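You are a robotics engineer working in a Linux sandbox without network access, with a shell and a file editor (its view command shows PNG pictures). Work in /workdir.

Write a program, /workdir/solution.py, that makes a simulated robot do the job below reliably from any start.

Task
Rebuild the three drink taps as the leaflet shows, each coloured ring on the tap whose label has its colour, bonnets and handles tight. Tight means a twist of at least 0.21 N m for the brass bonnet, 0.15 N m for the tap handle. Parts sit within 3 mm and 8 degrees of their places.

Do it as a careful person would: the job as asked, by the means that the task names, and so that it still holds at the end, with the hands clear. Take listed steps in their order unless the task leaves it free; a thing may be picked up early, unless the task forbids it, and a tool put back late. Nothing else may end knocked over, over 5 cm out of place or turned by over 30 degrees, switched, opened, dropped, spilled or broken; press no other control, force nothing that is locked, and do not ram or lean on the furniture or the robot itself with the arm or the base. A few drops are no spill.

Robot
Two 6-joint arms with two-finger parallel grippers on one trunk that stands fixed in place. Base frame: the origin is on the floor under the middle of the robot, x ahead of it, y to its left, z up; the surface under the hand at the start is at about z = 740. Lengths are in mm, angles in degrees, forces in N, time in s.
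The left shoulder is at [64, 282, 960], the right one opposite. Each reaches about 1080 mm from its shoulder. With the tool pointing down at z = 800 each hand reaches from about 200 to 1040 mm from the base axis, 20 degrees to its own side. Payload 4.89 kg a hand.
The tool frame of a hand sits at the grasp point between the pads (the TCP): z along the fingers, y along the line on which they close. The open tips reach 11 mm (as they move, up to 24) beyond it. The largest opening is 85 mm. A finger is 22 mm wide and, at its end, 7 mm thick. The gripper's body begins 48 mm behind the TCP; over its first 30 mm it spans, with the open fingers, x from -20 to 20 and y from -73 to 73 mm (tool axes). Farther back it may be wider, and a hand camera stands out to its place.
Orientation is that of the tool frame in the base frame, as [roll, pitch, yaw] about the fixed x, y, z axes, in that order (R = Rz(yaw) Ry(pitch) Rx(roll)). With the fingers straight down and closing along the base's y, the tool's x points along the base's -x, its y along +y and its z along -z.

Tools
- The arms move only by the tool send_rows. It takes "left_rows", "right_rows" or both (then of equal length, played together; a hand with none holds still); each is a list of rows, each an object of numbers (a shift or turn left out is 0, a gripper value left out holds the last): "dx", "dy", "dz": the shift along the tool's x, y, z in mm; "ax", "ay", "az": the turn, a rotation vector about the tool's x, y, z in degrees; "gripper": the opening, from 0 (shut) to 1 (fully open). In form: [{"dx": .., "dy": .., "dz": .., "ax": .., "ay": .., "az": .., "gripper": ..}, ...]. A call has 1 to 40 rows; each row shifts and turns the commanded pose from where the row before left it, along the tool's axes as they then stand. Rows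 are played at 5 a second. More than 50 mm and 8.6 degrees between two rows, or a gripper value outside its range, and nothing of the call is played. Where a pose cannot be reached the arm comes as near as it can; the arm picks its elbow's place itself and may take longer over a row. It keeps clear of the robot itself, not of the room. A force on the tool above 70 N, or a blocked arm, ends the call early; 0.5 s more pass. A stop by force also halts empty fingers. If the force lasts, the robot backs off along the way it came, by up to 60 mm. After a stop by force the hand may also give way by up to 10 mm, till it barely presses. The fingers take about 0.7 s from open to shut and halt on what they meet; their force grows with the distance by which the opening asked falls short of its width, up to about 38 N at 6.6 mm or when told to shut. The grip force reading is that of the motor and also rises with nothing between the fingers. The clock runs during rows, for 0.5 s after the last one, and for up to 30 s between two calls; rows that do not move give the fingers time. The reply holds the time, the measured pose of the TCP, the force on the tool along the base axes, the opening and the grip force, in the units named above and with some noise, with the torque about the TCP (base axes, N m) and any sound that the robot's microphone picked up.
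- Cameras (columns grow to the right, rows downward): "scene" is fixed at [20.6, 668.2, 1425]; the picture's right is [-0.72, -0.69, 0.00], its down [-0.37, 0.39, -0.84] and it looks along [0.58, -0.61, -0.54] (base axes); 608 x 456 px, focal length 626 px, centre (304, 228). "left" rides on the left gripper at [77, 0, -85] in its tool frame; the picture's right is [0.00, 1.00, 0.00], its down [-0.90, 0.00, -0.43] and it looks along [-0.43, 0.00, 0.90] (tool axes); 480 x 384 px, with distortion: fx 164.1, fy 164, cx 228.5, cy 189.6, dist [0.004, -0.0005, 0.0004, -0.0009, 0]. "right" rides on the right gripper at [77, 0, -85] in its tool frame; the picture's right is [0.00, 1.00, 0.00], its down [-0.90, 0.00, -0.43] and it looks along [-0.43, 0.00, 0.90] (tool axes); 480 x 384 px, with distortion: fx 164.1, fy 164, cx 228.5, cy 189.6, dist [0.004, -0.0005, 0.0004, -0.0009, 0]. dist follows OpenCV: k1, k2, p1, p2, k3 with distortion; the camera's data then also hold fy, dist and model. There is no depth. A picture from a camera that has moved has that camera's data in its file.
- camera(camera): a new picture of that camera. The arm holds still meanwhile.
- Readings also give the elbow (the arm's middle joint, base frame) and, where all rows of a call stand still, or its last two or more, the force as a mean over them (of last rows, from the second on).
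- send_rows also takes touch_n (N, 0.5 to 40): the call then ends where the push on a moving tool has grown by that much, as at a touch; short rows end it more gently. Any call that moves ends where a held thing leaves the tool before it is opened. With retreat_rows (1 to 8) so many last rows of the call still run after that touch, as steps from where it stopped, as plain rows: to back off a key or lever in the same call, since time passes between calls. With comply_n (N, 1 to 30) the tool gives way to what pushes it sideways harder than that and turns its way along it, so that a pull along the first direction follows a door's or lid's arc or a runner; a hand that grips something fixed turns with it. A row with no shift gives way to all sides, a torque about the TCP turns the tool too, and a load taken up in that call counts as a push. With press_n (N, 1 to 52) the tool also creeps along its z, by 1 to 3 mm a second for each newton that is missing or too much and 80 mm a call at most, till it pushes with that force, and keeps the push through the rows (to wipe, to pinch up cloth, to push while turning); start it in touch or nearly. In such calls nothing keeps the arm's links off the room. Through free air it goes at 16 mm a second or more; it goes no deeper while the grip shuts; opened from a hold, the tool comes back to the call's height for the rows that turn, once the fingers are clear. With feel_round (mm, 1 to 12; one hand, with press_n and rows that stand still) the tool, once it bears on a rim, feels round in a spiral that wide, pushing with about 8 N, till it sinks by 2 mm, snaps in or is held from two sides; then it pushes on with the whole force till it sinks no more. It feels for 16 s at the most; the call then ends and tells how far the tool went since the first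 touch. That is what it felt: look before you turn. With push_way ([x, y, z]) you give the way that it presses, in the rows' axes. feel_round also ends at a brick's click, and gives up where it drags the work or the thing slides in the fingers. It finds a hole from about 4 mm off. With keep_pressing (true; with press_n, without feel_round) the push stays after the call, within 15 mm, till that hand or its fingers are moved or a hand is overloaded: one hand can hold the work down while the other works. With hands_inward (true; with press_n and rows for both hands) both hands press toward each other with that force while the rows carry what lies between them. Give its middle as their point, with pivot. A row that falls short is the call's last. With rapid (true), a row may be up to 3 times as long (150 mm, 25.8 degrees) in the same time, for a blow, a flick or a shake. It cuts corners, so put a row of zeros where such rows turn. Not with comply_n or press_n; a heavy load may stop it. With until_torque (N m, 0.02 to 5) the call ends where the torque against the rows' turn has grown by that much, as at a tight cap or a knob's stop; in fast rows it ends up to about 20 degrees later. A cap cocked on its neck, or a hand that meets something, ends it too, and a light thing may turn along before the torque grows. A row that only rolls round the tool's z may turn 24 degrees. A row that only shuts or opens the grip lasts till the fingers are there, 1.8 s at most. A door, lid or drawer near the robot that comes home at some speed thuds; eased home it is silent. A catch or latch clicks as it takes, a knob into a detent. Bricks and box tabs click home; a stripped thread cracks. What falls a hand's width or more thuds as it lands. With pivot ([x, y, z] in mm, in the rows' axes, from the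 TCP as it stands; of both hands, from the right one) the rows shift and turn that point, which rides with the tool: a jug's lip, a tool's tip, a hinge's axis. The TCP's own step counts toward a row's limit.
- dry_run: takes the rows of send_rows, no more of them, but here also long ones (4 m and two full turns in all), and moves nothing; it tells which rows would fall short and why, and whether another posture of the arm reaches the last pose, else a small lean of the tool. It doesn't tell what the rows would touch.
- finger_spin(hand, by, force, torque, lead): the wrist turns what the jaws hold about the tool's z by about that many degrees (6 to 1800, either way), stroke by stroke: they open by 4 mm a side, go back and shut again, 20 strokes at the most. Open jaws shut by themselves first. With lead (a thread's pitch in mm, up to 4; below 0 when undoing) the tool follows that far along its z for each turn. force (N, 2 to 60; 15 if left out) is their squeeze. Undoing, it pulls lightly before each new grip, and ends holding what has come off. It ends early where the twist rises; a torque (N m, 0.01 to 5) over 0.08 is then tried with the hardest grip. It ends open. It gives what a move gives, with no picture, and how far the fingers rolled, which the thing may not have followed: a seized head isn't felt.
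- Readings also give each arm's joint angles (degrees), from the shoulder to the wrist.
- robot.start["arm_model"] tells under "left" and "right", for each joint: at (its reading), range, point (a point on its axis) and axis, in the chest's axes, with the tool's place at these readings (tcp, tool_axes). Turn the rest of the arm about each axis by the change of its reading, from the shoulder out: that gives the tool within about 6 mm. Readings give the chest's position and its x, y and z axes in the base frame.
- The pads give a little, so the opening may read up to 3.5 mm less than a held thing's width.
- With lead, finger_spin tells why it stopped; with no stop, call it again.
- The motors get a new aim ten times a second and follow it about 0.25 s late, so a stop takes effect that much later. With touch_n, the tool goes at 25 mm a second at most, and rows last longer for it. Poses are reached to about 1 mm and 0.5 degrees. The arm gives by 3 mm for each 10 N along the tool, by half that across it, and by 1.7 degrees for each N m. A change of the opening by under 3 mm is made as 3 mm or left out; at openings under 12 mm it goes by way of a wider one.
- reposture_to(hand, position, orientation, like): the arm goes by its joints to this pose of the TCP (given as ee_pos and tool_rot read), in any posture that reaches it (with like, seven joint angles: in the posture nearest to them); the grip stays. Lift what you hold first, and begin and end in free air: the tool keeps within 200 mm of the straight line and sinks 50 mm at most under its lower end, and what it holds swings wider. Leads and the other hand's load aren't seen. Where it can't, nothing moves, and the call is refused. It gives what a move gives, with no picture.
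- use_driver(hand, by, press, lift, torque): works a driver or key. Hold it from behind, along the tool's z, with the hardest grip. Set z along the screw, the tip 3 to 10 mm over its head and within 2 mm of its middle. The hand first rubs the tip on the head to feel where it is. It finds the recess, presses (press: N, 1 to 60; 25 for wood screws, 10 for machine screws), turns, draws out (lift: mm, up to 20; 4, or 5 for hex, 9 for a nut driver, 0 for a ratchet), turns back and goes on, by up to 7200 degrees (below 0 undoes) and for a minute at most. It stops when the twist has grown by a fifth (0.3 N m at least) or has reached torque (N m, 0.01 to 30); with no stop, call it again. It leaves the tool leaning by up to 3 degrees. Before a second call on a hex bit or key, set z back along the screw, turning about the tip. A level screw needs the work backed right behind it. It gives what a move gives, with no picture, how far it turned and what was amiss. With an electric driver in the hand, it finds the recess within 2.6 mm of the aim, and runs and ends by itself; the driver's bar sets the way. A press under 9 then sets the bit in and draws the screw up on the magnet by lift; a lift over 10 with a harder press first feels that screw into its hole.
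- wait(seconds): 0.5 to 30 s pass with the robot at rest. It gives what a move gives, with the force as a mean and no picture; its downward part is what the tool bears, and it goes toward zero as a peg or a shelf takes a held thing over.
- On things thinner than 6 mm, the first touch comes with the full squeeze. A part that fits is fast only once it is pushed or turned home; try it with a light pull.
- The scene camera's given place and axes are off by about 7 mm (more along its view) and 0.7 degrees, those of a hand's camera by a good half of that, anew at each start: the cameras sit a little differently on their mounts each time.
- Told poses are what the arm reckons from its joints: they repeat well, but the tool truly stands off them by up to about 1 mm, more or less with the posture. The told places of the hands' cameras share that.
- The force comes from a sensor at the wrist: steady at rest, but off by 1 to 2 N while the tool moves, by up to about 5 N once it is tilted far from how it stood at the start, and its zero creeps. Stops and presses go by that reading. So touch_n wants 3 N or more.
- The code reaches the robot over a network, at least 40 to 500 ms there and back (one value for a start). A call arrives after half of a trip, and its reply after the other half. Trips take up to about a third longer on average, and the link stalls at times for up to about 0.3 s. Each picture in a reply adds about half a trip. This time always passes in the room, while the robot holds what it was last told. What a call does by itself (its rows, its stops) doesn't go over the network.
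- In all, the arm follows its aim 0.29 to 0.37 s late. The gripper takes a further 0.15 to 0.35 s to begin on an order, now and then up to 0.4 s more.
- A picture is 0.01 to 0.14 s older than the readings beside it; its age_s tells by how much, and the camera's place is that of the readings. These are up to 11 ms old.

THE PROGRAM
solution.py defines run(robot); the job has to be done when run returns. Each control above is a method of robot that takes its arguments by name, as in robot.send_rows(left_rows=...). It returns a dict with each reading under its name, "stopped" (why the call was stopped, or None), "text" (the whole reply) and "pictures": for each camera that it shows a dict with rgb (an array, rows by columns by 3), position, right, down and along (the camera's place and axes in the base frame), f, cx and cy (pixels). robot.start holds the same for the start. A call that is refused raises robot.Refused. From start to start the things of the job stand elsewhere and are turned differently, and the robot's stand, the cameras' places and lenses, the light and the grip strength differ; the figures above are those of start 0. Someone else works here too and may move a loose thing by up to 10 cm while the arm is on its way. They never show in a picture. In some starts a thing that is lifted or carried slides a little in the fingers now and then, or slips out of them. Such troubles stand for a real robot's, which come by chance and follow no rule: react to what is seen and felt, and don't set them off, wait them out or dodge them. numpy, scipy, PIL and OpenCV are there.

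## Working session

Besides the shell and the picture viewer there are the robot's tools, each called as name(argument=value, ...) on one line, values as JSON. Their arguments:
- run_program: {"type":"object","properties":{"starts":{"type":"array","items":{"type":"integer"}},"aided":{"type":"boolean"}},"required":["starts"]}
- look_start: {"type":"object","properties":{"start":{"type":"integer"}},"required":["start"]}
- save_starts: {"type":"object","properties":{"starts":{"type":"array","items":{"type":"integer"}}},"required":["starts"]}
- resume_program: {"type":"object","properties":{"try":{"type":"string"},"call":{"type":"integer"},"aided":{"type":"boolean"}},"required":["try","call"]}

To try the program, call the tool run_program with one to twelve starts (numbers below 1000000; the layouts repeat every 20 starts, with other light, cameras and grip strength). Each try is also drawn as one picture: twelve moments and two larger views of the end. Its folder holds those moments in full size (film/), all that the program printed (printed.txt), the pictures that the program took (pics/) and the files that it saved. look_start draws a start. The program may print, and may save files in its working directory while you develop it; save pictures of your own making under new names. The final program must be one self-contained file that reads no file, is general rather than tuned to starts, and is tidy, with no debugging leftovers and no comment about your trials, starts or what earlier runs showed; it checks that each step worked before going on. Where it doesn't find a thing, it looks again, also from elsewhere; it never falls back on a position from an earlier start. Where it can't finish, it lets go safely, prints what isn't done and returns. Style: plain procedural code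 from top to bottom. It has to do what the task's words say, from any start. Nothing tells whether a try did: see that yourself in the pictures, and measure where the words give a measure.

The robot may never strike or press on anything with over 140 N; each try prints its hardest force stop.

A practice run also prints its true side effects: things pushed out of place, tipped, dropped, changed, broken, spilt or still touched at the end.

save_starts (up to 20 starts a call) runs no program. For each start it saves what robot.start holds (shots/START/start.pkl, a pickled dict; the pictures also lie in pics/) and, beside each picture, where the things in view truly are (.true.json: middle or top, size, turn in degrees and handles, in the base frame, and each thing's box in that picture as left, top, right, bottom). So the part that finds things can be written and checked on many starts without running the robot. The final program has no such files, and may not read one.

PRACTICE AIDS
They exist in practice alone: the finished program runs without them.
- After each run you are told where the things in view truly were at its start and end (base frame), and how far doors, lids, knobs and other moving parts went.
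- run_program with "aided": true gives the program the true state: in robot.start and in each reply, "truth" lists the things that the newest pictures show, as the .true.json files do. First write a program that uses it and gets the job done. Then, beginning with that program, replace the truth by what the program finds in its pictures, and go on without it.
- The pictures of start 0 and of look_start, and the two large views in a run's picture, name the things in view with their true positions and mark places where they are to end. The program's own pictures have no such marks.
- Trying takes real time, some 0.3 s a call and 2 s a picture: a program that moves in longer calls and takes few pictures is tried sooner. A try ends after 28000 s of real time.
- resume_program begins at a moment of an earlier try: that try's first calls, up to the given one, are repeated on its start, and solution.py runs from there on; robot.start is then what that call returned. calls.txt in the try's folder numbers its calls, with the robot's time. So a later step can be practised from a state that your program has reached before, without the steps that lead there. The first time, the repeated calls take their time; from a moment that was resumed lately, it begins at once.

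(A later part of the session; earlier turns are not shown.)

```bash
cd /workdir && cat src/f_fit*
```

```text
# Assembling

def height():
    return measured('left')[0][2]


def pressing(rows, force, **options):
    """Plays rows while the left hand presses down; returns why they were stopped, or None."""
    stopped = send('left', rows, press_n=force, **options)['stopped']
    p, rotation = measured('left')
    set_belief('left', p - [0, 0, 0.3 * max(reading('left', 'contact_force')[2], 0)], rotation)
    return stopped


def lower_home(aim, top, seat, slack):
    """Lowers the held part from top to seat, feeling for the way where it meets a rim. True if it came within slack of it."""
    yaw = arms['left']['yaw']
    move('left', (*aim, top), settle=True)
    for radius in (3, 4, 6, 0):
        stopped = move('left', (*aim, seat - 5), yaw, step=3, touch_n=4)  #R move('left', (*aim, seat - 5), yaw, step=3, touch_n=4)
        log('lowered', measured('left')[0] - [*aim, seat], reading('left', 'contact_force'), (stopped or '')[:40])  #D
        before = height()
        if radius and before > seat + slack and holding('left'):
            stopped = pressing([{}] * 5, 6, feel_round=radius)  #R pressing([{}] * 5, 6, feel_round=radius)
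            log('felt', radius, measured('left')[0] - [*aim, seat], reading('left', 'contact_force'), (stopped or '')[:60])  #D
        if not still_holding('left') or height() < seat + slack:
            return holding('left')
        if height() > before - 2:
            move('left', (*aim, before + 4), yaw, settle=True)
    return False


def dropped_in(kind, index):
    """A part that was lost right over its tap may have dropped into its place: feels for it there."""
    hold, xy = HOLD[shape_of(kind)], tap_at(index)
    if holding('left') or np.hypot(*(world['lost_at'] - xy)) > 12:
        return False
    travel('left', xy, hold['hover'], wrist_yaw('left', xy, world['head'][2] + 90), opening=hold['opening'])
    return not move('left', (*xy, hold['seat'] + 2), step=5, touch_n=4) and seize('left', kind)


def let_go():
    release('left')
    move('left', arms['left']['p'] + [0, 0, 30], step=15)


def put_back(hand):
    """Returns the held part to the table or to its place in the rack."""
    kind = arms[hand]['held']
    if kind not in RACK_X:
        return set_down(hand)
    xy, take = rack_slot(kind, world['rack']), HOLD[kind]['take']
    if carry(hand, xy, take + 45, wrist_yaw(hand, xy, world['rack'][2] + 180)):
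        lower_home(xy, take + 40, take, 9)
    if holding(hand):
        let_go()


def over_tap(index):
    """Brings the held part over its tap. Returns where the TCP has to go down, or None if the part was lost."""
    shape = shape_of(arms['left']['held'])
    hold = HOLD[shape]
    for _ in range(3):
        head = world['head']
        yaw = wrist_yaw('left', tap_at(index), *((head[2], head[2] + 180) if shape == 'lever' else (head[2] + 90,)))
        if not carry('left', tap_at(index), hold['hover'], yaw):
            return None
        shot = picture('left')
        if head_in_place(shot, index, shape != 'lever'):
            break
        find_head_again(hold['carry'])
    else:
        raise RuntimeError('the tap head is not where it was measured')
    if shape not in SHAPES:
        return tap_at(index)
    foot = shot['tcp'][2] - (arms['left']['gripped_at'] - TABLE)
    score, middle, _ = part_match(unmasked(shot), (*shot['tcp'][:2], foot), shape, 6)  #R middle = part_match(unmasked(shot), (*shot['tcp'][:2], foot), shape, 6)[1]
    xy, share = exact_middle(unmasked(shot), shape, middle[:2], foot)
    log('in hand', round(score, 2), round(share, 2), turn_z(-yaw).apply([*(xy - shot['tcp'][:2]), 0])[:2])  #D
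    off_middle = np.dot(xy - shot['tcp'][:2], direction(yaw)) if share > 0.3 else 0.0
    return tap_at(index) - off_middle * direction(yaw)


def regrip(index, z):
    """Lets go, winds the wrist back as far as it goes and takes hold again."""
    kind, xy = arms['left']['held'], tap_at(index)
    release('left')
    move('left', (*xy, z), heading('left', xy) + WRIST_LIMIT - 2, settle=True)
    world['zero'] = reading('left', 'moment')[2]
    return seize('left', kind)


def turn_left_over(index):
    return arms['left']['yaw'] - (heading('left', tap_at(index)) - WRIST_LIMIT + 2)


def nudge(angle):
    """Turns the held part a little; returns the torque with which it then resists being tightened."""
    send('left', [{'az': angle}, {}, {}])
    set_belief('left', arms['left']['p'], measured('left')[1])
    return reading('left', 'moment')[2] - world['zero']


def tighten(thread, index):
    """Turns on in small steps while the twist grows. True when it is firm, or stays high while the pads slip."""
    twists = []
    while turn_left_over(index) > 8:
        twists.append(nudge(4.0))
        high = sum(twist > thread['enough'] for twist in twists)
        if high > 10 or (high > 1 and twists[-1] > thread['firm']):
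            log('curve', np.array(twists))  #D
            return True
        if len(twists) > 3 and max(twists[-4:]) < 0.06:
            break
    log('curve on', np.array(twists))  #D
    return False


def find_slot(index):
    """Unless a lever is plainly home, turns it under a light push until its tongue has dropped into the slot and resists."""
    seat = HOLD['lever']['seat']
    if height() < seat + SLACK and 'lever' not in world['fallen']:
        return True
    done = regrip(index, seat + 5) and pressing([{'az': 5.0}] * 40, 3, until_torque=0.05)  #R return regrip(index, seat + 5) and pressing([{'az': 5.0}] * 40, 3, until_torque=0.05)
    log('ODD slot', measured('left')[0] - [*tap_at(index), seat], turn_left_over(index), reading('left', 'moment'), done)  #D
    return done  #D


def screw_down(kind, index):
    """Turns a bonnet or a handle down its thread and tightens it. What binds before the thread's end is backed off."""
    thread, turned = THREAD[kind], 0.0
    for _ in range(18):
        start, count = arms['left']['yaw'], int(turn_left_over(index) / 22)
        stopped = count > 0 and pressing([{'az': 22.0}] * count, 3, until_torque=0.12)
        log('stroke', count, measured('left')[0] - [*tap_at(index), 0], round(arms['left']['yaw']), reading('left', 'contact_force'), (stopped or '')[:40])  #D
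        if stopped and turned + start - arms['left']['yaw'] < thread['turn']:
            log('ODD binds')  #D
            pressing([{'az': -22.0}] * max(1, int((start - arms['left']['yaw']) / 22)), 3)
        elif stopped and tighten(thread, index):
            log('turned', round(turned + start - arms['left']['yaw']))  #D
            if kind == 'handle':
                # The lever has twisted in its slot; this takes it back toward straight.
                log('back', round(nudge(-8.0), 2))  #R nudge(-8.0)
            return True
        turned += start - arms['left']['yaw']
        if turn_left_over(index) < 60 and not regrip(index, min(height(), thread['hold'])):
            break
    return False


def mount(kind, index):
    """Fetches one part and fits it to a tap."""
    shape = shape_of(kind)
    hold = HOLD[shape]
    for _ in range(5):
        log('==', kind, index)  #D
        if shape in RACK_X:
            fetch_from_rack(kind)
        else:
            fetch_part(kind)
        aim = over_tap(index)
        slack = LEVER_SLACK if kind == 'lever' else SLACK
        if aim is not None and lower_home(aim, hold['hover'] - 3, hold['seat'], slack) or dropped_in(kind, index):
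            break
        if holding('left'):
            log('ODD put back')  #D
            move('left', (*arms['left']['p'][:2], hold['hover']), step=8)
            put_back('left')
    else:
        raise RuntimeError('the %s did not go onto its tap' % kind)
    if shape in RACK_X:
        world[kind] += 1
    fast = screw_down(kind, index) if kind in THREAD else kind != 'lever' or find_slot(index)
    if shape == 'handle':
        world['safe'] = 1010
    if holding('left'):
        let_go()
    if not fast:
        raise RuntimeError('the %s did not go fully home' % kind)


def clear_hands():
    """Puts down what the working hand still holds and takes it out of the way."""
    hand = world['working']
    try:
        if holding(hand):
            put_back(hand)
        park(hand)
    except Exception as trouble:
        print('The %s hand could not be cleared: %s.' % (hand, trouble))
        grip(hand, 50)


def run(robot):
    begin(robot)
    steps = [(shape, index) for shape in ('lever', 'bush', 'bonnet', 'ring', 'handle') for index in range(3)]
    try:
        survey()
        while steps:
            shape, index = steps[0]
            mount(kind_of(shape, world['labels'][index]), index)
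            steps.pop(0)
    except Exception as trouble:
        import traceback; traceback.print_exc()  #D
        left_over = ', '.join('%s on tap %d' % (shape, index + 1) for shape, index in steps)
        print('Stopped: %s. Not done: %s.' % (trouble, left_over))
    clear_hands()
```

```bash
cd /workdir && cat src/c_find.py
```

```text
# Finding things in pictures

def ramp(value, low, high):
    return np.clip((value - low) / (high - low), 0, 1)


def looks(tone, what):
    """How much a tone looks like a material or colour, from 0 to 1."""
    red, yellow, light = np.moveaxis(tone, -1, 0)
    if what == 'wood':
        return ramp(abs(red + 0.03), 0.2, 0.13) * ramp(abs(yellow + 0.08), 0.4, 0.28) * ramp(light, -0.9, -0.7)
    if what == 'red':
        return ramp(red, 0.08, 0.22)
    if what == 'blue':
        return ramp(red, -0.36, -0.44) * ramp(yellow, -0.75, -0.9)
    if what == 'yellow':
        return ramp(yellow, 0.12, 0.3) * ramp(red, 0.03, -0.02)
    grey = ramp(red, -0.15, -0.22) * ramp(yellow, -0.35, -0.5)
    return grey * (ramp(light, -0.15, -0.3) if what == 'dark' else ramp(light, -0.25, -0.05))


def layers(shots, z, *materials):
    """For each picture, a map of the table at height z: where the materials show, and where it sees at all."""
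    spots = grid(*AREA, MAP_STEP, z)
    found, seen = [], []
    for shot in shots:
        uv = project(shot, spots)
        seen.append(sample(shot['clear'], uv))
        found.append(sum(sample(looks(shot['tone'], what), uv) for what in materials) * seen[-1])
    return np.array(found), np.array(seen)


def usual(shots, z, *materials):
    found, seen = layers(shots, z, *materials)
    return found.sum(0) / np.maximum(seen.sum(0), 1)


def best_pose(patches, yaws, spots=None):
    """The pose at which rectangles (map, centres, half size) of a thing's own frame cover the most of their maps."""
    spots = grid(*AREA, MAP_STEP, 0) if spots is None else spots
    step = spots[0, 1, 0] - spots[0, 0, 0]
    size = max(np.hypot(*(np.abs(centres).max(0) + half)) for _, centres, half in patches)
    around = grid((0, 0), np.ceil(size / step) * step, step, 0)
    best = (-np.inf, None)
    for yaw in yaws:
        own, score = local((0, 0, yaw), around)[..., :2], 0
        for layer, centres, half in patches:
            kernel = sum(ramp(abs(own - centre) - half, step / 2, -step / 2).prod(-1) for centre in centres)
            score = score + cv2.filter2D(layer.astype(np.float32), -1, kernel / kernel.sum(), borderType=cv2.BORDER_CONSTANT)
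        if score.max() > best[0]:
            best = (score.max(), np.r_[spots.reshape(-1, 3)[score.argmax(), :2], yaw])
    return best


def rough_head(shots):
    labels, wood = usual(shots, LABEL_Z, *COLOURS), layers(shots, TABLE, 'wood')[0].max(0)
    steel = usual(shots, LABEL_Z, 'dark', 'white')
    score, pose = best_pose([(2 * labels, [(x, LABEL_Y) for x in TAP_X], LABEL_HALF),
                             (0.4 * wood, [(0, LABEL_Y - 30)], (140, 10)), (0.4 * steel, [(0, 0)], (140, 30))], range(0, 360, 3))
    return pose if score > 1.0 else None


def rough_rack(shots):
    dark, wood = usual(shots, RACK_Z, 'dark'), layers(shots, TABLE, 'wood')[0].max(0)
    x, y = RACK_HALF
    score, pose = best_pose([(2 * dark, [(0, 0)], RACK_HALF), (0.5 * wood, [(-x - 20, 0), (x + 20, 0)], (12, y)),
                             (0.5 * wood, [(0, -y - 20), (0, y + 20)], (x, 12))], range(0, 180, 4))
    return pose if score > 2.2 else None


def rough_leaflet(shots):
    """Middle of the leaflet's lower edge; its x axis points to the back."""
    wood = layers(shots, TABLE, 'wood')[0].max(0)
    paper = usual(shots, TABLE, 'white') * (1 - wood)
    score, pose = best_pose([(paper, [(15, 0)], (15, LEAFLET_HALF)), (wood, [(-15, 0)], (15, LEAFLET_HALF)),
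                             (0.5 * wood, [(15, -LEAFLET_HALF - 30), (15, LEAFLET_HALF + 30)], (15, 30))], range(-30, 31, 2))
    return pose if score > 1.5 else None


def fit_outline(shots, pose, outline, reaches, calibrate=(), within=0.6):
    """Lays an outline on the pictures' edges. Gives its pose, the share of it that fits and the camera's mount,
    of which the entries named in calibrate are fitted along."""
    mount, calibrate = arms[shots[0]['hand']]['mount'].copy(), list(calibrate)
    values = np.r_[pose, mount[calibrate]]
    for reach in reaches:
        points, ahead = place(values, outline[:, 0]), place(values, outline[:, 0] + 0.1 * outline[:, 1])
        edges = [find_edges(shot, points, ahead, reach, mount) for shot in shots]
        if sum(found.sum() for _, _, found, _ in edges) < 8:
            return np.array(pose, float), 0.0, mount
        start = values

        def misses(v):
            mount[calibrate] = v[3:]
            spots = place(v, outline[:, 0])
            return np.concatenate([((project(shot, spots, mount) - uv) * normal).sum(1)[found]
                                   for shot, (uv, normal, found, _) in zip(shots, edges)] + [0.01 * (v - start)])

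        values = least_squares(misses, start, loss='cauchy', f_scale=0.15 * reach, xtol=1e-5).x
    close = (abs(misses(values)[:-len(values)]) < within).sum()
    return values[:3], close / max(sum(clear.sum() for _, _, _, clear in edges), 1), mount


def head_outline(necks):
    lines = [rectangle((x, LABEL_Y, LABEL_Z), LABEL_HALF) for x in TAP_X]
    return np.concatenate(lines + [circle((x, 0, NECK_Z), r) for x in TAP_X for r in NECK_RADII if necks])


def clearance(points):
    """Distance of each point from the head, the rack and the leaflet; below zero inside them."""
    points = np.asarray(points, float)
    room = np.full(points.shape[:-1], np.inf)
    for name, low, high in BLOCKS:
        if name in world:
            spots = local(world[name], points)
            if name == 'leaflet':
                spots[..., 0] = 0.8 * (spots[..., 0] - LEAFLET_LEAN * (spots[..., 2] - TABLE))
            beyond = np.maximum(np.array(low) - spots, spots - np.array(high))
            room = np.minimum(room, np.linalg.norm(np.maximum(beyond, 0), axis=-1) + np.minimum(beyond.max(-1), 0))
    return room


def in_sight(shot, point, margin):
    centre = camera_pose(shot)[0]
    rim = project(shot, circle(point, 16, 8)[:, 0])
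    return sample(shot['clear'], rim).min() > 0.99 and clearance(np.linspace(point, centre, 60)).min() > margin


def colour_of(tone):
    return max(HUES, key=lambda name: np.dot(tone * TONE_WEIGHT, HUES[name]))


def kind_of(shape, colour):
    return colour + ' ring' if shape == 'ring' else shape


def part_match(shot, near, shape, span):
    """Best place within span for a round top with a hole: its score, its middle and the top's tone."""
    height, radius = SHAPES[shape]
    spots = grid(near[:2], span, span / 9, near[2] + height).reshape(-1, 1, 3)
    hole, inner, outer, beyond = (sample(shot['tone'], project(shot, spots + circle((0, 0, 0), r, 16)[:, 0]))
                                  for r in (2, 7, radius - 2.2, radius + 2.5))
    top = (inner + outer).mean(1) / 2
    rim = np.minimum(np.linalg.norm((outer - beyond) * TONE_WEIGHT, axis=2), 0.6).mean(1)
    mottle = np.linalg.norm((np.concatenate([inner, outer], 1) - top[:, None]) * TONE_WEIGHT, axis=2).mean(1)
    score = rim + 0.5 * np.minimum(top[:, 2] - hole[..., 2].mean(1), 0.8) - mottle
    best = score.argmax()
    return score[best], spots[best, 0], top[best]


def locate(shot, near, shape, span):
    middle = part_match(shot, near, shape, span)[1]
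    return part_match(shot, (*middle[:2], near[2]), shape, span / 8)


def stands_out(shot, spot):
    """Whether a spot has a part's colour, or else wood all round it."""
    own = sample(shot['tone'], project(shot, grid(spot[:2], 8, 2, spot[2])))
    around = sample(shot['tone'], project(shot, circle(spot, 32)[:, 0]))
    return max(looks(own, colour).mean() for colour in COLOURS) > 0.25 or looks(around, 'wood').mean() > 0.8


def find_parts(shot):
    """The bushes, bonnets and rings that stand on the table in a picture; any other distinct spot is a stray."""
    eye = camera_pose(shot)[0]
    spots = grid(*AREA, 2.5, TABLE + 9)
    uv = project(shot, spots)
    tone = sample(shot['tone'], uv)
    ground = (cv2.medianBlur(np.clip(tone * 80 + 128, 0, 255).astype(np.uint8), 31) - 128.0) / 80
    odd = cv2.GaussianBlur(np.linalg.norm((tone - ground) * TONE_WEIGHT, axis=2), (0, 0), 2.5)
    peaks = (odd == cv2.dilate(odd, np.ones((11, 11)))) & (odd > 0.25) & (looks(ground, 'wood') > 0.2)
    peaks &= (sample(shot['clear'], uv) > 0.99) & (np.linalg.norm(spots - eye, axis=2) < SIGHT)
    parts = []
    for spot, below, strength in zip(spots[peaks], ground[peaks], odd[peaks]):
        if clearance(spot) < 3:
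            continue
        fits = []
        for shape in SHAPES:
            score, middle, top = locate(shot, (*spot[:2], TABLE), shape, 18)
            colour = colour_of(top - below)
            if colour in SHOWS_AS[shape] and in_sight(shot, middle, 0):
                fits.append(dict(kind=kind_of(shape, colour), at=middle[:2], score=score, range=np.linalg.norm(middle - eye)))
        best = max(fits, key=lambda fit: fit['score'], default=None)
        if best and best['score'] > 0.4:
            parts.append(best)
        elif strength > 0.4 and in_sight(shot, spot, 5) and stands_out(shot, spot):
            parts.append(dict(kind='stray', at=spot[:2], score=0.05, range=np.linalg.norm(spot - eye)))
    parts.sort(key=lambda part: -part['score'])
    return [part for i, part in enumerate(parts) if all(np.hypot(*(part['at'] - other['at'])) > 20 for other in parts[:i])]


def exact_middle(shot, shape, near, foot=TABLE):
    height, radius = SHAPES[shape]
    outline = np.concatenate([circle((0, 0, foot + height), r) for r in (HOLE_RADIUS, radius)])
    pose, share, _ = fit_outline([shot], (*near, 0), outline, (1.5, 1.2))
    return pose[:2], share


def plan_view(shot, near):
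    """What a picture from right above shows at a spot: the part's kind, its middle and, if it lies on its side,
    the direction of its axis. None if no part is there."""
    spots = grid(near, 45, 1.0, TABLE + 15)
    tone = sample(shot['tone'], project(shot, spots))
    table = clearance(spots) > 2
    tint = tone - np.median(tone[table], axis=0)
    glare = (tint[..., :2] < 0).all(2)
    odd = (np.linalg.norm((tint * TONE_WEIGHT)[..., :2], axis=2) > np.where(glare, 0.5, 0.33)) & table
    odd = cv2.morphologyEx(odd.astype(np.uint8), cv2.MORPH_OPEN, np.ones((3, 3)))
    found = []
    for contour in cv2.findContours(odd, cv2.RETR_EXTERNAL, cv2.CHAIN_APPROX_SIMPLE)[0]:
        inside = cv2.fillConvexPoly(np.zeros_like(odd), cv2.convexHull(contour), 1) > 0
        middle = spots[inside][:, :2].mean(0)
        if not 120 < inside.sum() < 1200 or np.hypot(*(middle - near)) > 25:
            continue
        colour = colour_of(np.median(tint[inside & (odd > 0)], axis=0))
        spread, axes = np.linalg.eigh(np.cov(spots[inside][:, :2].T))
        roundness = max(locate(shot, (*middle, TABLE), shape, 4)[0] for shape in SHAPES)
        lying = np.sqrt(spread[1] / spread[0]) > roundness + 0.76
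        across = np.sqrt(12 * spread[1] if lying else 16 * spread[0])
        shape = 'bush' if colour == 'white' else 'bonnet' if colour == 'yellow' and across > 28 else 'ring'
        log('plan', colour, round(across, 1), round(np.sqrt(spread[1] / spread[0]), 2), round(roundness, 2), inside.sum())  #D
        found.append((kind_of(shape, colour), middle, np.degrees(np.arctan2(axes[1, 0], axes[0, 0])) if lying else None))
    return min(found, key=lambda part: np.hypot(*(part[1] - near)), default=None)


def right_way_up(shot, shape, near):
    """Seen from right above, a part's upper face is plain up to its hole; its lower face is countersunk or hollow."""
    height, radius = SHAPES[shape]
    xy = exact_middle(shot, shape, locate(shot, (*near, TABLE), shape, 4)[1][:2])[0]
    light = shot['rgb'].sum(2, dtype=np.float32)
    hole, inside, face, *between = (sample(light, project(shot, circle((*xy, TABLE + height), r, 36)[:, 0]))
                                    for r in (3.0, HOLE_RADIUS - 0.9, 7.3, *np.arange(HOLE_RADIUS + 0.9, radius - 2.5, 0.6)))
    contrast = np.maximum(face - hole, 1)
    shade, blur = np.median((face - between) / contrast, axis=1).max(), np.median((inside - hole) / contrast)
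    log('shade', shape, round(shade - 0.3 * blur, 3), round(shade, 2), round(blur, 2))  #D
    return shade - 0.3 * blur < PLAIN_FACE[shape]


def floor(points):
    """Height of the table, or of the rack on it, under each point."""
    return np.where((abs(local(world['rack'], points)[..., :2]) < RACK_HALF).all(-1), RACK_Z, TABLE)


def match_lying(shot, kind, near, span):
    """Best pose within span for a lever or a handle on its side, its x axis toward its top, and the score from 0 to 1."""
    rod = LYING[kind]
    spots = grid(near, span, span / 70, 0)
    spots[..., 2] = floor(spots) + rod['axis']
    uv = project(shot, spots)
    tone = sample(shot['tone'], uv)
    seen = sample(shot['clear'], uv) * (clearance(np.linspace(spots, camera_pose(shot)[0], 24)[:12]).min(0) > 0)
    grey = seen * (looks(tone, 'white') + looks(tone, 'dark') * (spots[..., 2] < RACK_Z))
    bare = 0.5 * (seen - 1) - grey
    patches = [(bare, [(-rod['half'] - 3, 0), (rod['half'] + 3, 0)], (2.5, 4))]
    for x, half, radius in rod['profile']:
        patches += [(grey, [(x, 0)], (half, radius)), (bare, [(x, -radius - 2), (x, radius + 2)], (half, 2))]
    score, pose = best_pose(patches, np.arange(0, 360, span / 35), spots)
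    return score / len(rod['profile']), pose


def fit_rack(shot, pose, reaches):
    """Fits the rack's outline against the table: of each side the lower edge where the camera sees that side."""
    outline = rectangle((0, 0, RACK_Z), RACK_HALF, 5.0)
    eye = local(pose, camera_pose(shot)[0])
    outward = outline[:, 1, [1, 0]] * np.sign(outline[:, 0, :2])
    outline[((eye[:2] - outline[:, 0, :2]) * outward).sum(1) > 0, 0, 2] = TABLE
    return fit_outline([shot], pose, outline, reaches, within=1.4)[:2]


def unmasked(shot):
    """The picture for a look between the fingers."""
    return dict(shot, clear=np.ones_like(shot['clear']))


def note_parts(shot):
    """Brings the list of loose parts up to date with a picture."""
    seen = [part for part in find_parts(shot) if part['at'][1] < PARTS_LEFT_LIMIT
            and ('stray' not in part['kind'] or all(np.hypot(*(part['at'] - at)) > 20 for at in world['blanks']))]
    eye = camera_pose(shot)[0]
    for old in world['parts']:
        spot = np.r_[old['at'], TABLE + 14]
        same = [part for part in seen if np.hypot(*(part['at'] - old['at'])) < 15]
        if same:
            votes = dict(old['votes'])
            votes[same[0]['kind']] = votes.get(same[0]['kind'], 0) + same[0]['score']
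            same[0].update(old if old['range'] < same[0]['range'] - 100 else {}, votes=votes, kind=max(votes, key=votes.get))
        elif np.linalg.norm(spot - eye) > min(old['range'] + 50, 450) or not in_sight(shot, spot, 12):
            seen.append(old)
    for part in seen:
        part.setdefault('votes', {part['kind']: part['score']})
    world['parts'] = seen
```

```bash
cd /workdir && cat src/b_camera.py src/d_look.py; cat dev/x9.py; cat dev/logwrap.py; cat dev/odd.sh dev/sum.sh dev/ev.sh dev/sub.py
```

```text
# Pictures and geometry

def picture(hand):
    """A picture of the hand's camera, its place given in the frame of the TCP readings.

    'tone' holds each pixel's redness, yellowness and lightness against the table's wood;
    'clear' marks the pixels that the fingers do not cover."""
    arm = arms[hand]
    shot = io['robot'].camera(camera=hand)['pictures'][hand]
    axes = np.array([shot['right'], shot['down'], shot['along']]).T
    tcp = shot['position'] - axes @ CAMERA_AXES.T @ CAMERA_AT
    arm['offsets'].append(tcp - measured(hand)[0])
    offset = np.median(arm['offsets'], axis=0)
    smooth = cv2.GaussianBlur(shot['rgb'].astype(np.float32), (0, 0), 0.6)
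    red, green, blue = np.moveaxis(smooth + 6, 2, 0)
    wooden = (green > 0.5 * red) & (green < 0.82 * red) & (blue < 0.75 * green) & (red > 70)
    if wooden.sum() > 8000 or 'wood' not in arm:
        arm['wood'] = np.median(smooth[wooden], axis=0)
    red, green, blue = np.moveaxis(np.log((smooth + 6) / (arm['wood'] + 6)), 2, 0)
    clear = np.zeros(red.shape, np.float32)
    clear[4:int(shot['cy']) + 14, 4:-4] = 1
    return dict(shot, hand=hand, axes=axes, position=shot['position'] - offset, tcp=tcp - offset, tool=axes @ CAMERA_AXES.T,
                smooth=smooth, light=arm['wood'][0], clear=clear,
                tone=np.dstack([red - green, (red + green) / 2 - blue, (red + green) / 2]).astype(np.float32))


def camera_pose(shot, mount=None):
    mount = arms[shot['hand']]['mount'] if mount is None else mount
    return shot['position'] + shot['axes'] @ mount[3:], shot['axes'] @ Rot.from_rotvec(mount[:3], degrees=True).as_matrix()


def project(shot, points, mount=None):
    centre, axes = camera_pose(shot, mount)
    d = (np.asarray(points, float) - centre) @ axes
    depth = np.maximum(d[..., 2], 1.0)
    x, y = np.clip(d[..., 0] / depth, -3, 3), np.clip(d[..., 1] / depth, -3, 3)
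    k1, k2, p1, p2, k3 = shot['dist']
    r = x * x + y * y
    s = 1 + r * (k1 + r * (k2 + r * k3))
    return np.stack([shot['cx'] + shot['f'] * (x * s + 2 * p1 * x * y + p2 * (r + 2 * x * x)),
                     shot['cy'] + shot['fy'] * (y * s + p1 * (r + 2 * y * y) + 2 * p2 * x * y)], -1)


def sample(image, uv):
    flat = np.asarray(uv, np.float32).reshape(len(uv), -1, 2)
    values = cv2.remap(image, flat[..., 0], flat[..., 1], cv2.INTER_LINEAR)
    return values.reshape(np.shape(uv)[:-1] + image.shape[2:])


def place(pose, points):
    """Points given in the frame (x, y, yaw) of a thing on the table, in the base frame."""
    c, s = np.cos(np.radians(pose[2])), np.sin(np.radians(pose[2]))
    return np.asarray(points, float) @ np.array([[c, s, 0], [-s, c, 0], [0, 0, 1]]) + [pose[0], pose[1], 0]


def local(pose, points):
    return place((0, 0, -pose[2]), np.asarray(points, float) - [pose[0], pose[1], 0])


def grid(centre, half, step, z):
    x, y = (c + np.arange(-h, h + step / 2, step) for c, h in zip(centre, np.broadcast_to(half, 2)))
    return np.stack(np.broadcast_arrays(x[None, :], y[:, None], z), -1)


def circle(centre, radius, count=24):
    """Points of a level circle, each with its direction along the line."""
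    a = np.arange(count) * 2 * np.pi / count
    out = np.c_[np.cos(a), np.sin(a), 0 * a]
    return np.stack([np.asarray(centre, float) + radius * out, np.c_[-out[:, 1], out[:, 0], 0 * a]], 1)


def rectangle(centre, half, spacing=7.0):
    points = []
    for along, side in itertools.product((0, 1), (-1, 1)):
        for s in np.arange(-half[along] + 4, half[along] - 3.9, spacing):
            points.append([np.array(centre, float) + np.eye(3)[along] * s + np.eye(3)[1 - along] * side * half[1 - along],
                           np.eye(3)[along]])
    return np.array(points)


def find_edges(shot, points, ahead, reach, mount=None):
    """Looks across an outline for the nearest strong edge; gives its pixels, the normals and which were found."""
    uv = project(shot, points, mount)
    along = project(shot, ahead, mount) - uv
    along /= np.linalg.norm(along, axis=1)[:, None] + 1e-9
    normal = np.c_[-along[:, 1], along[:, 0]]
    t = np.arange(-reach - 1, reach + 1.01, 0.25)
    line = uv[:, None] + t[None, :, None] * normal[:, None]
    profile = sum(sample(shot['smooth'], line + k * along[:, None]) for k in (-0.7, 0, 0.7)) / 3
    slope, t = np.linalg.norm(profile[:, 4:] - profile[:, :-4], axis=2), t[2:-2]
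    peak = np.zeros(slope.shape, bool)
    peak[:, 2:-2] = (slope[:, 2:-2] >= slope[:, 1:-3]) & (slope[:, 2:-2] >= slope[:, 3:-1])
    best = np.clip((slope * peak * np.exp(-0.5 * (t / (0.9 * reach)) ** 2)).argmax(1), 2, len(t) - 3)
    index = np.arange(len(best))
    before, top, after = (slope[index, best + k] for k in (-2, 0, 2))
    shift = t[best] + 0.5 * np.clip(0.5 * (before - after) / np.minimum(before - 2 * top + after, -1e-6), -1, 1)
    clear = sample(shot['clear'], uv) > 0.99
    return uv + shift[:, None] * normal, normal, clear & peak[index, best] & (top > 0.06 * shot['light']), clear


# Looking round

def tap_at(index):
    return place(world['head'], (TAP_X[index], 0, 0))[:2]


def wrist_yaw(hand, xy, *yaws):
    """Of equally good yaws the one that the wrist reaches with the least turning."""
    middle = heading(hand, xy)
    return min((middle + wrap(yaw - middle) for yaw in yaws),
               key=lambda yaw: (abs(yaw - middle) > WRIST_LIMIT, abs(yaw - arms[hand]['yaw'])))


def move_freely(hand, p, yaw, **options):
    """A move that must not meet anything. False if the held thing was lost on the way."""
    stopped = move(hand, p, yaw, **options)
    if stopped: log('travel stopped', stopped, measured(hand)[0])  #D
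    if stopped and 'left the' not in stopped:
        raise RuntimeError('the %s arm was stopped on its way (%s)' % (hand, stopped))
    return not stopped


def travel(hand, xy, z, yaw, height=0.0, opening=None):
    """Up to a safe height, across, and down to z, the other arm parked. False if the held thing was lost on the way."""
    if world['working'] != hand:
        park(world['working'])
        world['working'] = hand
    here = arms[hand]['p']
    height = max(height, world['safe'])
    legs = [((*here[:2], height), None, None)] if here[2] < height - 2 else []
    legs += [((*xy, max(height, z)), yaw, opening)] + ([((*xy, z), None, None)] if z < height else [])
    return all(move_freely(hand, p, leg_yaw, opening=leg_opening, settle=i == len(legs) - 1)
               for i, (p, leg_yaw, leg_opening) in enumerate(legs))


def park(hand):
    travel(hand, PARK[hand][:2], PARK[hand][2], -70 if hand == 'right' else 0, VIEW_Z)


def look(hand, xy, z, yaw):
    """A picture with the TCP as near to xy as the arm reaches."""
    out = np.array(xy, float) - arms[hand]['base']
    xy = arms[hand]['base'] + out * min(1, REACH / np.hypot(*out))
    z = max(z, world['safe']) if clearance(np.r_[xy, z - 24]) < 60 else z
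    travel(hand, xy, z, wrist_yaw(hand, xy, yaw), min(z, VIEW_Z))
    return picture(hand)


def calibrate(hand):
    """Fits a camera's mount and the head's pose to views from all sides. Gives the pose, or None, and the higher views."""
    arm, head = arms[hand], world['head']
    middle = heading(hand, head)
    yaws = sorted(middle + wrap(head[2] + 90 * k - middle) for k in range(4))
    high = [look(hand, tap_at(1), 960, yaw) for yaw in yaws]
    low = []
    for index, k in ((2, 3), (0, 3), (0, 2), (2, 1), (1, 0), (0, 1)):
        travel(hand, tap_at(index), 925, wrist_yaw(hand, tap_at(index), yaws[k]), opening=85)
        low.append(picture(hand))
    for x, y in itertools.product((0, -7, 7), repeat=2):
        pose = fit_outline(high, head + [x, y, 0], head_outline(False), (10, 8))[0]
        pose, _, arm['mount'] = fit_outline(high, pose, head_outline(False), (8, 6, 5, 4, 3), range(3, 6))
        pose, share, arm['mount'] = fit_outline(high + low, pose, head_outline(True), (3, 3, 2, 1.5, 1.5), range(6))
        log('missed fit' if share <= 0.57 else 'calibrated' if hand == 'left' else 'right calibrated', pose, share, arm['mount'])  #D
        if share > 0.57:
            return pose, high
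        arm['mount'] = np.zeros(6)
    return None, high


def read_labels(shots):
    """The labels' colours, tap by tap."""
    cover = {}
    for (index, x), colour, shot in itertools.product(enumerate(TAP_X), COLOURS, shots):
        uv = project(shot, place(world['head'], grid((x, LABEL_Y), LABEL_HALF, 2, LABEL_Z)))
        share = (looks(sample(shot['tone'], uv), colour) * sample(shot['clear'], uv)).mean()
        cover[index, colour] = cover.get((index, colour), 0) + share
    return max(itertools.permutations(COLOURS), key=lambda order: sum(cover[pair] for pair in enumerate(order)))


def note_fixtures(shots):
    found = dict(head=rough_head(shots), rack=rough_rack(shots), leaflet=rough_leaflet(shots))
    world.update({name: pose for name, pose in found.items() if pose is not None})
    log('rough', found)  #D


def survey():
    """Finds the head, the rack, the leaflet and the loose parts, and calibrates both hand cameras on the head."""
    shots = []
    for shift in (0, -60, 40):
        shots += [look('left', (x + shift, y + shift / 2), VIEW_Z, yaw + shift / 2) for x, y, yaw in VIEWS['left']]
        note_fixtures(shots)
        head, close = calibrate('left') if 'head' in world and 'rack' in world else (None, None)
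        if head is not None:
            break
    else:
        raise RuntimeError('the tap head and the rack were not both found')
    note_fixtures(shots)
    world.update(head=head, table=layers(shots, TABLE, 'wood')[0].max(0))
    world['labels'] = read_labels(close)
    for shot in shots:
        note_parts(shot)
    orient_rack(find_rack())
    log('parts', world['labels'], [], world['rack'], [(p['kind'], p['at'].round()) for p in world['parts']])  #D
    calibrate('right')


def head_in_place(shot, index, frontal):
    """Checks the head against a picture taken over a tap; a view of all the labels also follows a small shift."""
    fits = [fit_outline([shot], world['head'], head_outline(False), reaches) for reaches in ((1.5, 1.2), (4, 2, 1.5))]
    pose, share, _ = fits[int(fits[1][1] > fits[0][1] + 0.1)]
    shift = np.hypot(*(place(pose, (TAP_X[index], 0, 0))[:2] - tap_at(index)))
    log('head', index, round(share, 2), place(pose, (TAP_X[index], 0, 0))[:2] - tap_at(index))  #D
    if frontal and share > 0.7 and shift > 0.6:
        world['head'] = pose
        return True
    return share > 0.5 and shift < 2


def find_head_again(height):
    for spread in (0, 90):
        head = world['head']
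        shots = [look('left', head[:2] + spread * direction(yaw), max(height, 1000), yaw)
                 for yaw in head[2] + np.array([30, 90, 150])]
        pose = rough_head(shots)
        if pose is not None:
            pose, share, _ = fit_outline(shots, pose, head_outline(False), (5, 4, 3, 2, 1.5))
            log('head again', pose, share)  #D
            if share > 0.45:
                world['head'] = pose
                return
    raise RuntimeError('the tap head was not found again')


def find_rack():
    """Measures the rack from right above it, and gives that picture."""
    for yaw in world['rack'][2] + np.array([180, 180, 120, 240, 90]):
        before = world['rack']
        shot = look('left', before[:2] + CAMERA_AT[0] * direction(yaw), 960, yaw)
        pose, share = fit_rack(shot, before, (4, 3, 2, 1.5))
        if share < 0.65:
            pose = rough_rack([shot])
            if pose is None:
                continue
            pose[2] = before[2] + wrap(2 * (pose[2] - before[2])) / 2
            pose, share = fit_rack(shot, pose, (5, 3, 2, 1.5))
        log('rack', pose, round(share, 2))  #D
        world['rack'] = pose
        if share > 0.62 and np.hypot(*(pose - before)[:2]) < 25:
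            return shot
    raise RuntimeError('the rack was not found again')


def orient_rack(shot):
    """Seen from above, the handles' dark tops stand out over the rack's edge on their side; the levers do not."""
    tops = [[(1.2 * RACK_X[kind], y, 850) for y in RACK_Y] for kind in ('lever', 'handle')]
    levers, handles = sample(shot['tone'], project(shot, place(world['rack'], tops)))[..., 2].mean(1)
    log('sides', round(levers - handles, 2))  #D
    world['rack'][2] += 180 if levers < handles else 0
# forced drops of levers and handles along their carry
real_send=send
real_fetch=fetch_from_rack
plan={}
def fetch_from_rack(kind):
    key=(kind,world[kind])
    if key not in plan: plan[key]=float(plan['rng'].uniform(20,420)); plan['armed']=key
    real_fetch(kind)
def send(hand, rows, **options):
    key=plan.get('armed')
    if key and hand=='left' and arms['left']['held']==key[0] and 'touch_n' not in options and 'press_n' not in options:
        for k,row in enumerate(rows):
            plan[key]-=np.linalg.norm([row.get(a,0) for a in ('dx','dy','dz')])
            if plan[key]<0:
                plan['armed']=None
                rows=[dict(r) for r in rows[:k+2]]; rows[max(k-1,0)]['gripper']=(arms['left']['width']+(8 if key[0]=='lever' else 10))/85
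                real_send(hand,rows+[{}]*2,**options); real_send(hand,[{'gripper':0.0}])
                io['reply']=dict(io['reply'],stopped='the held thing left the tool')
                log('ODD forced',key,local(world['head'],measured('left')[0]),local(world['rack'],measured('left')[0]))
                return io['reply']
    return real_send(hand,rows,**options)
def where(kind):
    return [(local(world['head'],t['centre']).round().tolist(),local(world['rack'],t['centre'])[:2].round().tolist(),t['tilt']) for t in io['robot'].truth if t['name']=='tap '+kind and t['tilt']>3]
real_find=find_lying
def find_lying(kind):
    log('ODD lies',where(kind)); return real_find(kind)
def main(robot):
    begin(robot); survey(); plan['rng']=np.random.default_rng(int(abs(world['head'][0]*1000)))
    for index in range(3):
        try: mount('lever',index); log('ODD OK')
        except RuntimeError as e:
            log('ODD FAIL',e,where('lever')); world['lever']=index+1; plan['armed']=None
            if holding('left'): let_go()
    look('left',tap_at(1),1000,world['head'][2]+90)
    log('ODD end',[(local(world['head'],t['centre']).round().tolist(),round(wrap(t['yaw']-world['head'][2])),t['tilt']) for t in io['robot'].truth if t['name']=='tap lever'])
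    clear_hands()


import pickle
np.set_printoptions(precision=2,suppress=True,linewidth=250)
class Log:
    def __init__(s,robot):
        s.robot=robot; s.start=robot.start; s.Refused=robot.Refused; s.log=[('start',{},s.pack(robot.start))]; s.truth=robot.start.get('truth'); s.n=0; s.out=open('log.txt','w')
    def pack(s,r):
        r=dict(r); r.pop('text',None)
        if r.get('pictures'): r['pictures']={k:dict(v,rgb=cv2.imencode('.png',v['rgb'])[1]) for k,v in r['pictures'].items()}
        return r
    def __getattr__(s,n):
        f=getattr(s.robot,n)
        def g(**kw):
            r=f(**kw); s.log.append((n,kw,s.pack(r))); s.n+=1
            if r.get('truth'): s.truth=r['truth']
            for k in r:
                if ('sound' in k or 'hear' in k) and r[k]: log('SOUND',k,r[k])
            return r
        return g
    def note(s,*a): s.log.append(('note',a,{}))
    def save(s):
        pickle.dump(s.log,open('log.pkl','wb')); s.out.close()
def log(*a):
    r=io['robot']; t=' '.join(str(x) for x in a).replace('np.float64','').replace('np.float32','').replace('array','')
    r.note(t); r.out.write(f"[{r.n}|{len(r.log)-1}|{io['reply']['time_s']:.0f}s] {t}\n"); r.out.flush()
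real_run=run
def run(robot):
    robot=Log(robot)
    try: (main if 'main' in globals() else real_run)(robot)
    finally:
        log('END'); robot.save()
for d in /workdir/runs/$1*; do echo "# ${d##*/} $(head -c 300 $d/printed.txt)"; grep -E "ODD|felt${2:+|$2}" $d/log.txt | grep -vE "${3:-XXXX}" | sed -E 's/^\[[0-9]+\|([0-9]+)\|[0-9]+s\]/\1/; s/ODD //; s/[][()]//g; s/ +/ /g; s/([0-9]\.[0-9]{2})[0-9]+/\1/g; s/\.0,/,/g' | cut -c1-${W:-130} | awk '{printf "%s; ", $0} END{print ""}' | sed 's/; \([0-9]*\) forced/\n\1 forced/g'; done
for d in /workdir/runs/$1_start*; do echo "# ${d##*_start} $(head -c 200 $d/printed.txt | head -2) felt:$(grep -c felt $d/log.txt) turned:$(grep -o 'turned [0-9]*' $d/log.txt | cut -c8- | tr '\n' ' ') back:$(grep -o 'back .*' $d/log.txt | cut -c6- | tr '\n' ' ')"
grep -E "LOST|SOUND|travel|touched|head again|ODD" $d/log.txt | cut -c1-190 | head -${2:-8}; done
for d in /workdir/runs/$1*; do echo "# ${d##*/}"; grep -E "== TIP|== b|== .*ring|ODD|LOST|plan|shade|travel|SOUND|touched${2:+|$2}" $d/log.txt | cut -c1-150 | sed -E 's/^\[[0-9]+\|([0-9]+)\|[0-9]+s\]/\1/; s/ODD stray//; s/[][()]//g; s/ +/ /g' | awk '{printf "%s; ", $0} END{print ""}' | sed 's/; \([0-9]*\) ==/\n\1 ==/g'; done
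def sub(p,old,new,n=1):
    p='/workdir/src/'+p; s=open(p).read(); assert s.count(old)==n,(p,old,s.count(old)); open(p,'w').write(s.replace(old,new))
def between(p,a,b,new):
    p='/workdir/src/'+p; s=open(p).read(); i=s.index(a); j=s.index(b,i) if b else len(s); open(p,'w').write(s[:i]+new+s[j:])
```

View /workdir/start0/pics/000_scene.png

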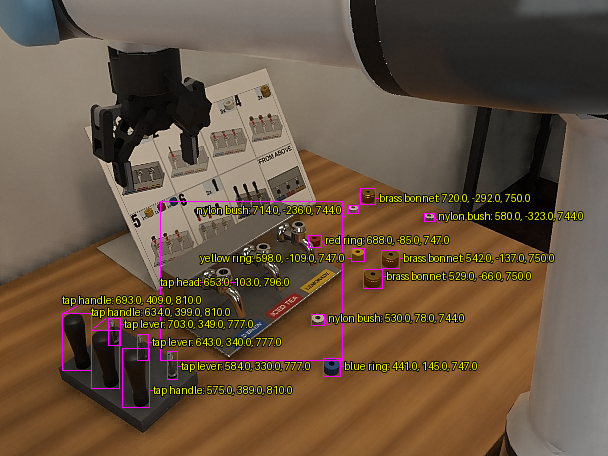

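```bash
cd /workdir && ls runs | tail -20; ls runs/039_start408 runs/039_start408/film; sh dev/odd.sh 039 | cut -c1-1500; cat dev/pic.py dev/pp.py
```

```text
036_start305
036_start306
036_start307
036_start308
036_start309
036_start310
036_start311
037_start304
037_start309
037_start311
038_start400
038_start401
038_start402
038_start403
038_start405
038_start406
039_start407
039_start408
039_start409
039_start410
runs/039_start408:
calls.txt
film
film.png
log.pkl
log.txt
pics
printed.txt
solution.py

runs/039_start408/film:
00_0s.png
01_28s.png
02_45s.png
03_67s.png
04_92s.png
05_115s.png
06_141s.png
07_177s.png
08_223s.png
09_279s.png
10_332s.png
11_407s.png
# 039_start407 
105 forced 'lever', 0 -282.99 37.51 975.6 29.97 -59.96 975.6 ; 136 slot 0.04 0.1 5.1 329.91 -0.03, -0.05, 0.02 stopped in row 3 left hand: the torque grew by the amount asked; the commanded pos; 139 OK
156 forced 'lever', 1 0.13 -0.95 975.2 280.26 75.88 975.2 ; 168 width lever 0.0; 181 width lever 0.0; 183 lies -17, 9, 758, 260, 75, 94; 187 far lever 0.15 441.64 61.07 210. ; 190 far lever 0.35 774.84 73.31 270. ; 194 near lever 0.38 775.84 73.31 270. ; 198 far lever 0.3 774.44 72.68 270. ; 202 near lever 0.33 775.44 73.68 270. ; 206 far lever 0.0 530.03 355.78 6. ; 209 far lever 0.01 657.03 262.18 342. ; 212 far lever 0.3 774.24 71.77 270. ; 215 far lever 0.24 773.99 71.83 90. ; 218 far lever 0.17 607.59 -187.9 18. ; 221 far lever 0.14 415.94 39.09 12. ; 226 far lever 0.26 388.93 -274.07 276. ; 229 far lever 0.26 818.33 -538.68 180. ; 232 far lever 0.29 774.11 57.67 90. ; 233 FAIL the lever that fell was not found -17, 9, 758, 260, 75, 94
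248 forced 'lever', 2 -211.48 133.7 841.5 30.39 59.81 841.5 ; 278 slot 0.24 -0.61 4.4 327.46 -0.1, 0.02, 0.0 stopped in row 4 left hand: the torque grew by the amount asked; the commanded pose; 281 OK; 285 end -90, -0, 861, -2, 2, -17, 9, 758, 170, 94, 91, -1, 861, -2, 2; 
# 039_start408 
103 forced 'lever', 0 51.3 254.39 975. 29.48 -59.9 975. ; 134 slot -0.23 0.17 5.6 326.27 -0.01, 0.01, 0.01 stopped in row 4 left hand: the torque grew by the amount asked; the commanded po; 137 OK
154 forced 'lever', 1 15.74 36.86 974.6 223.5 43.68 974.6 ; 172 width lever 0.0; 174 lies -48, 210, 746, 125, -111, 94; 178 far lever 0.55 442.93 215. 246. ; 184 near lever 0.6 442.93 213. 242. ; 185 grasp right -118.00 8, 8, 8; 201 handed -0.12 0.19 0.24 8.1 -0.1, -0.7, 0.3; 215 slot -0.03 0.47 4. 291.69 -0.02, -0.1, 0.01 stopped in row 11 left hand: the torque grew by the amount asked; the commanded po; 218 OK
235 forced 'lever', 2 112.58 71.81 975. 136.71 99.02 975. ; 253 width lever 0.0; 255 lies 2, -3, 869, 264, 57, 10, 53, 115, 746, 138, 26, 94; 259 far lever 0.42 564.73 140.68 198. ; 265 near lever 0.5 562.73 140.68 200. ; 266 grasp right 200.0 -27.94, -27.94, -27.94; 268 FAIL the hand has no room round the lying_lever 2, -3, 869, 264, 57, 10, 53, 115, 746, 138, 26, 94; 273 end -89, -1, 861, 179, 2, 2, -3, 869, 85, 10, 53, 115, 746, -78, 94; 
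# 039_start409 
105 forced 'lever', 0 -89.9 0.73 925. 168.43 -75.75 925. ; 121 slot 0.11 -0.42 5.2 326.96 -0.06, 0, 0.0 stopped in row 4 left hand: the torque grew by the amount asked; the commanded pose i; 124 OK
141 forced 'lever', 1 -0.13 1.96 975.7 257.04 -90.39 975.7 ; 153 width lever 0.0; 166 width lever 0.0; 168 lies 4, 22, 758, 265, -71, 94; 172 far lever 0.22 441.26 139.61 60. ; 175 far lever 0.25 773.8 -34.22 270. ; 178 far lever 0.27 775.75 -27.32 270. ; 181 far lever 0.0 538.75 241.2 270. ; 184 far lever 0.14 775.97 124.21 96. ; 187 far lever 0.32 774.57 -118.48 270. ; 193 near lever 0.16 775.57 -80.48 270. ; 198 far lever 0.22 773.98 -69.49 270. ; 201 far lever 0.13 595.08 -154.87 216. ; 204 far lever 0.26 404.65 26. 24. ; 209 far lever 0.14 602.3 -133.38 300. ; 212 far lever 0.27 791. -412.88 90. ; 215 far lever 0.34 775.9 62.38 90. ; 220 near lever 0.48 775.9 24.38 90. ; 221 grasp right 89.99 -13, -13, -13.0; 223 FAIL the hand has no room round the lying_lever 4, 22, 758, 265, -71, 94
240 forced 'lever', 2 -122.35 68.95 975.1 148.2 -2.8 975.1; 258 width lever 0.0; 260 lies 4, 22, 758, 265, -69, 94, -179, 52, 746, 89, -9, 94; 264 far lever 0.43 703.77 255. 150. ; 268 near lever 0.62 703.77 254. 152. ; 269 grasp left -28.00 -inf, -28.66, -28.66; 271 FAIL the hand has no room round the lying_lever 4, 22, 758, 265, -69, 94, -179, 52, 746, 89, -9, 94; 275 end -90, -1, 861, -1, 0, 4, 22, 758, -97, 94, -179, 52, 746, -14, 94; 
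# 039_start410 
105 forced 'lever', 0 -90.45 0.32 925. 133.82 -80.67 925. ; 121 slot 0.52 0.05 4.3 331.58 0.03, 0.08, 0.0 stopped in row 3 left hand: the torque grew by the amount asked; the commanded pose ; 124 OK
141 forced 'lever', 1 -0.15 0.45 975.1 223.58 -86.85 975.1 ; 153 width lever 0.0; 166 width lever 0.0; 168 lies -20, 25, 758, 205, -61, 94; 172 far lever 0.14 478.8 17.26 78. ; 175 far lever 0.25 482.73 13.64 276. ; 178 far lever 0.13 796.05 202.6 246. ; 181 far lever 0.0 540.81 199.86 270. ; 184 far lever 0.13 788.8 205.56 96. ; 187 far lever 0.22 824.4 -117.14 270. ; 190 far lever 0.32 831.56 9.13 264. ; 194 near lever 0.0 782.56 -12.87 256. ; 198 far lever 0.02 379.88 -149.13 228. ; 201 far lever 0.15 467.88 48.16 318. ; 206 far lever 0.15 387.4 -457.29 288. ; 209 far lever 0.32 835.39 -385.99 180. ; 213 near lever 0.16 880.39 -394.99 238. ; 217 far lever 0.24 820.12 -234.96 270. ; 218 FAIL the lever that fell was not found -20, 25, 758, 205, -61, 94
234 forced 'lever', 2 -202.99 134.54 930.9 30.01 60. 930.9 ; 265 slot -0.03 -0.45 5.3 324.87 0.1, 0.01, 0.01 stopped in row 4 left hand: the torque grew by the amount asked; the commanded pos; 268 OK; 272 end -91, 0, 861, -1, 2, -20, 25, 758, -101, 94, 90, -1, 861, -2, 2; 
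# pic.py out cols scale crop run:idx ...   (nearest camera entry at or before idx)
from data import *
def get(run,idx):
    d=glob.glob(f'/workdir/runs/{run}*')[0] if '_' in run else sorted(glob.glob(f'/workdir/runs/*_start{run}'))[-1]
    log=pickle.load(open(d+'/log.pkl','rb'))
    while log[idx][0]!='camera': idx-=1
    r=unpack(log[idx][2]); im=np.ascontiguousarray(list(r['pictures'].values())[0]['rgb'][...,::-1])
    return im,r,idx
if __name__=='__main__':
    a=sys.argv; ims=[]; crop=None if a[4]=='-' else [int(x) for x in a[4].split(',')]
    for s in a[5:]:
        run,idx=s.split(':'); im,r,i=get(run,int(idx))
        if crop: im=im[crop[1]:crop[3],crop[0]:crop[2]]
        im=cv2.resize(im,None,fx=float(a[3]),fy=float(a[3]),interpolation=cv2.INTER_CUBIC); cv2.putText(im,f'{run}:{i}',(3,14),0,0.5,(0,255,0),1); ims.append(im)
    mont(ims,'/workdir/v/'+a[1],int(a[2]))
# pp.py out cols scale run:pic ...
import sys,cv2,glob,numpy as np
a=sys.argv; ims=[]
for s in a[4:]:
    run,p=s.split(':'); d=sorted(glob.glob(f'/workdir/runs/*{run}'))[-1]
    f=glob.glob(f'{d}/pics/{int(p):03d}_*.png')[0]; im=cv2.imread(f); im=cv2.resize(im,None,fx=float(a[3]),fy=float(a[3]),interpolation=cv2.INTER_CUBIC)
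    cv2.putText(im,s,(3,14),0,0.5,(0,255,0),1); ims.append(im)
c=int(a[2])
while len(ims)%c: ims.append(0*ims[0])
cv2.imwrite('/workdir/v/'+a[1],np.vstack([np.hstack(ims[i:i+c]) for i in range(0,len(ims),c)]))
```

```bash
cd /workdir/dev && python pic.py t1.png 3 1.2 - 039_start407:187 039_start407:190 039_start407:198 039_start410:172 039_start410:175 039_start410:178; grep -h '"name"' -A12 ../shots/0/*.true.json | tr -d ' \n' | cut -c1-1500; ls ../shots/0 ../shots/0/pics
```

```text
../shots/0:
pics
start.pkl

../shots/0/pics:
000_left.json
000_left.png
000_left.true.json
000_right.json
000_right.png
000_right.true.json
000_scene.json
000_scene.png
000_scene.true.jsongrep: ../shots/0/*.true.json: No such file or directory
```

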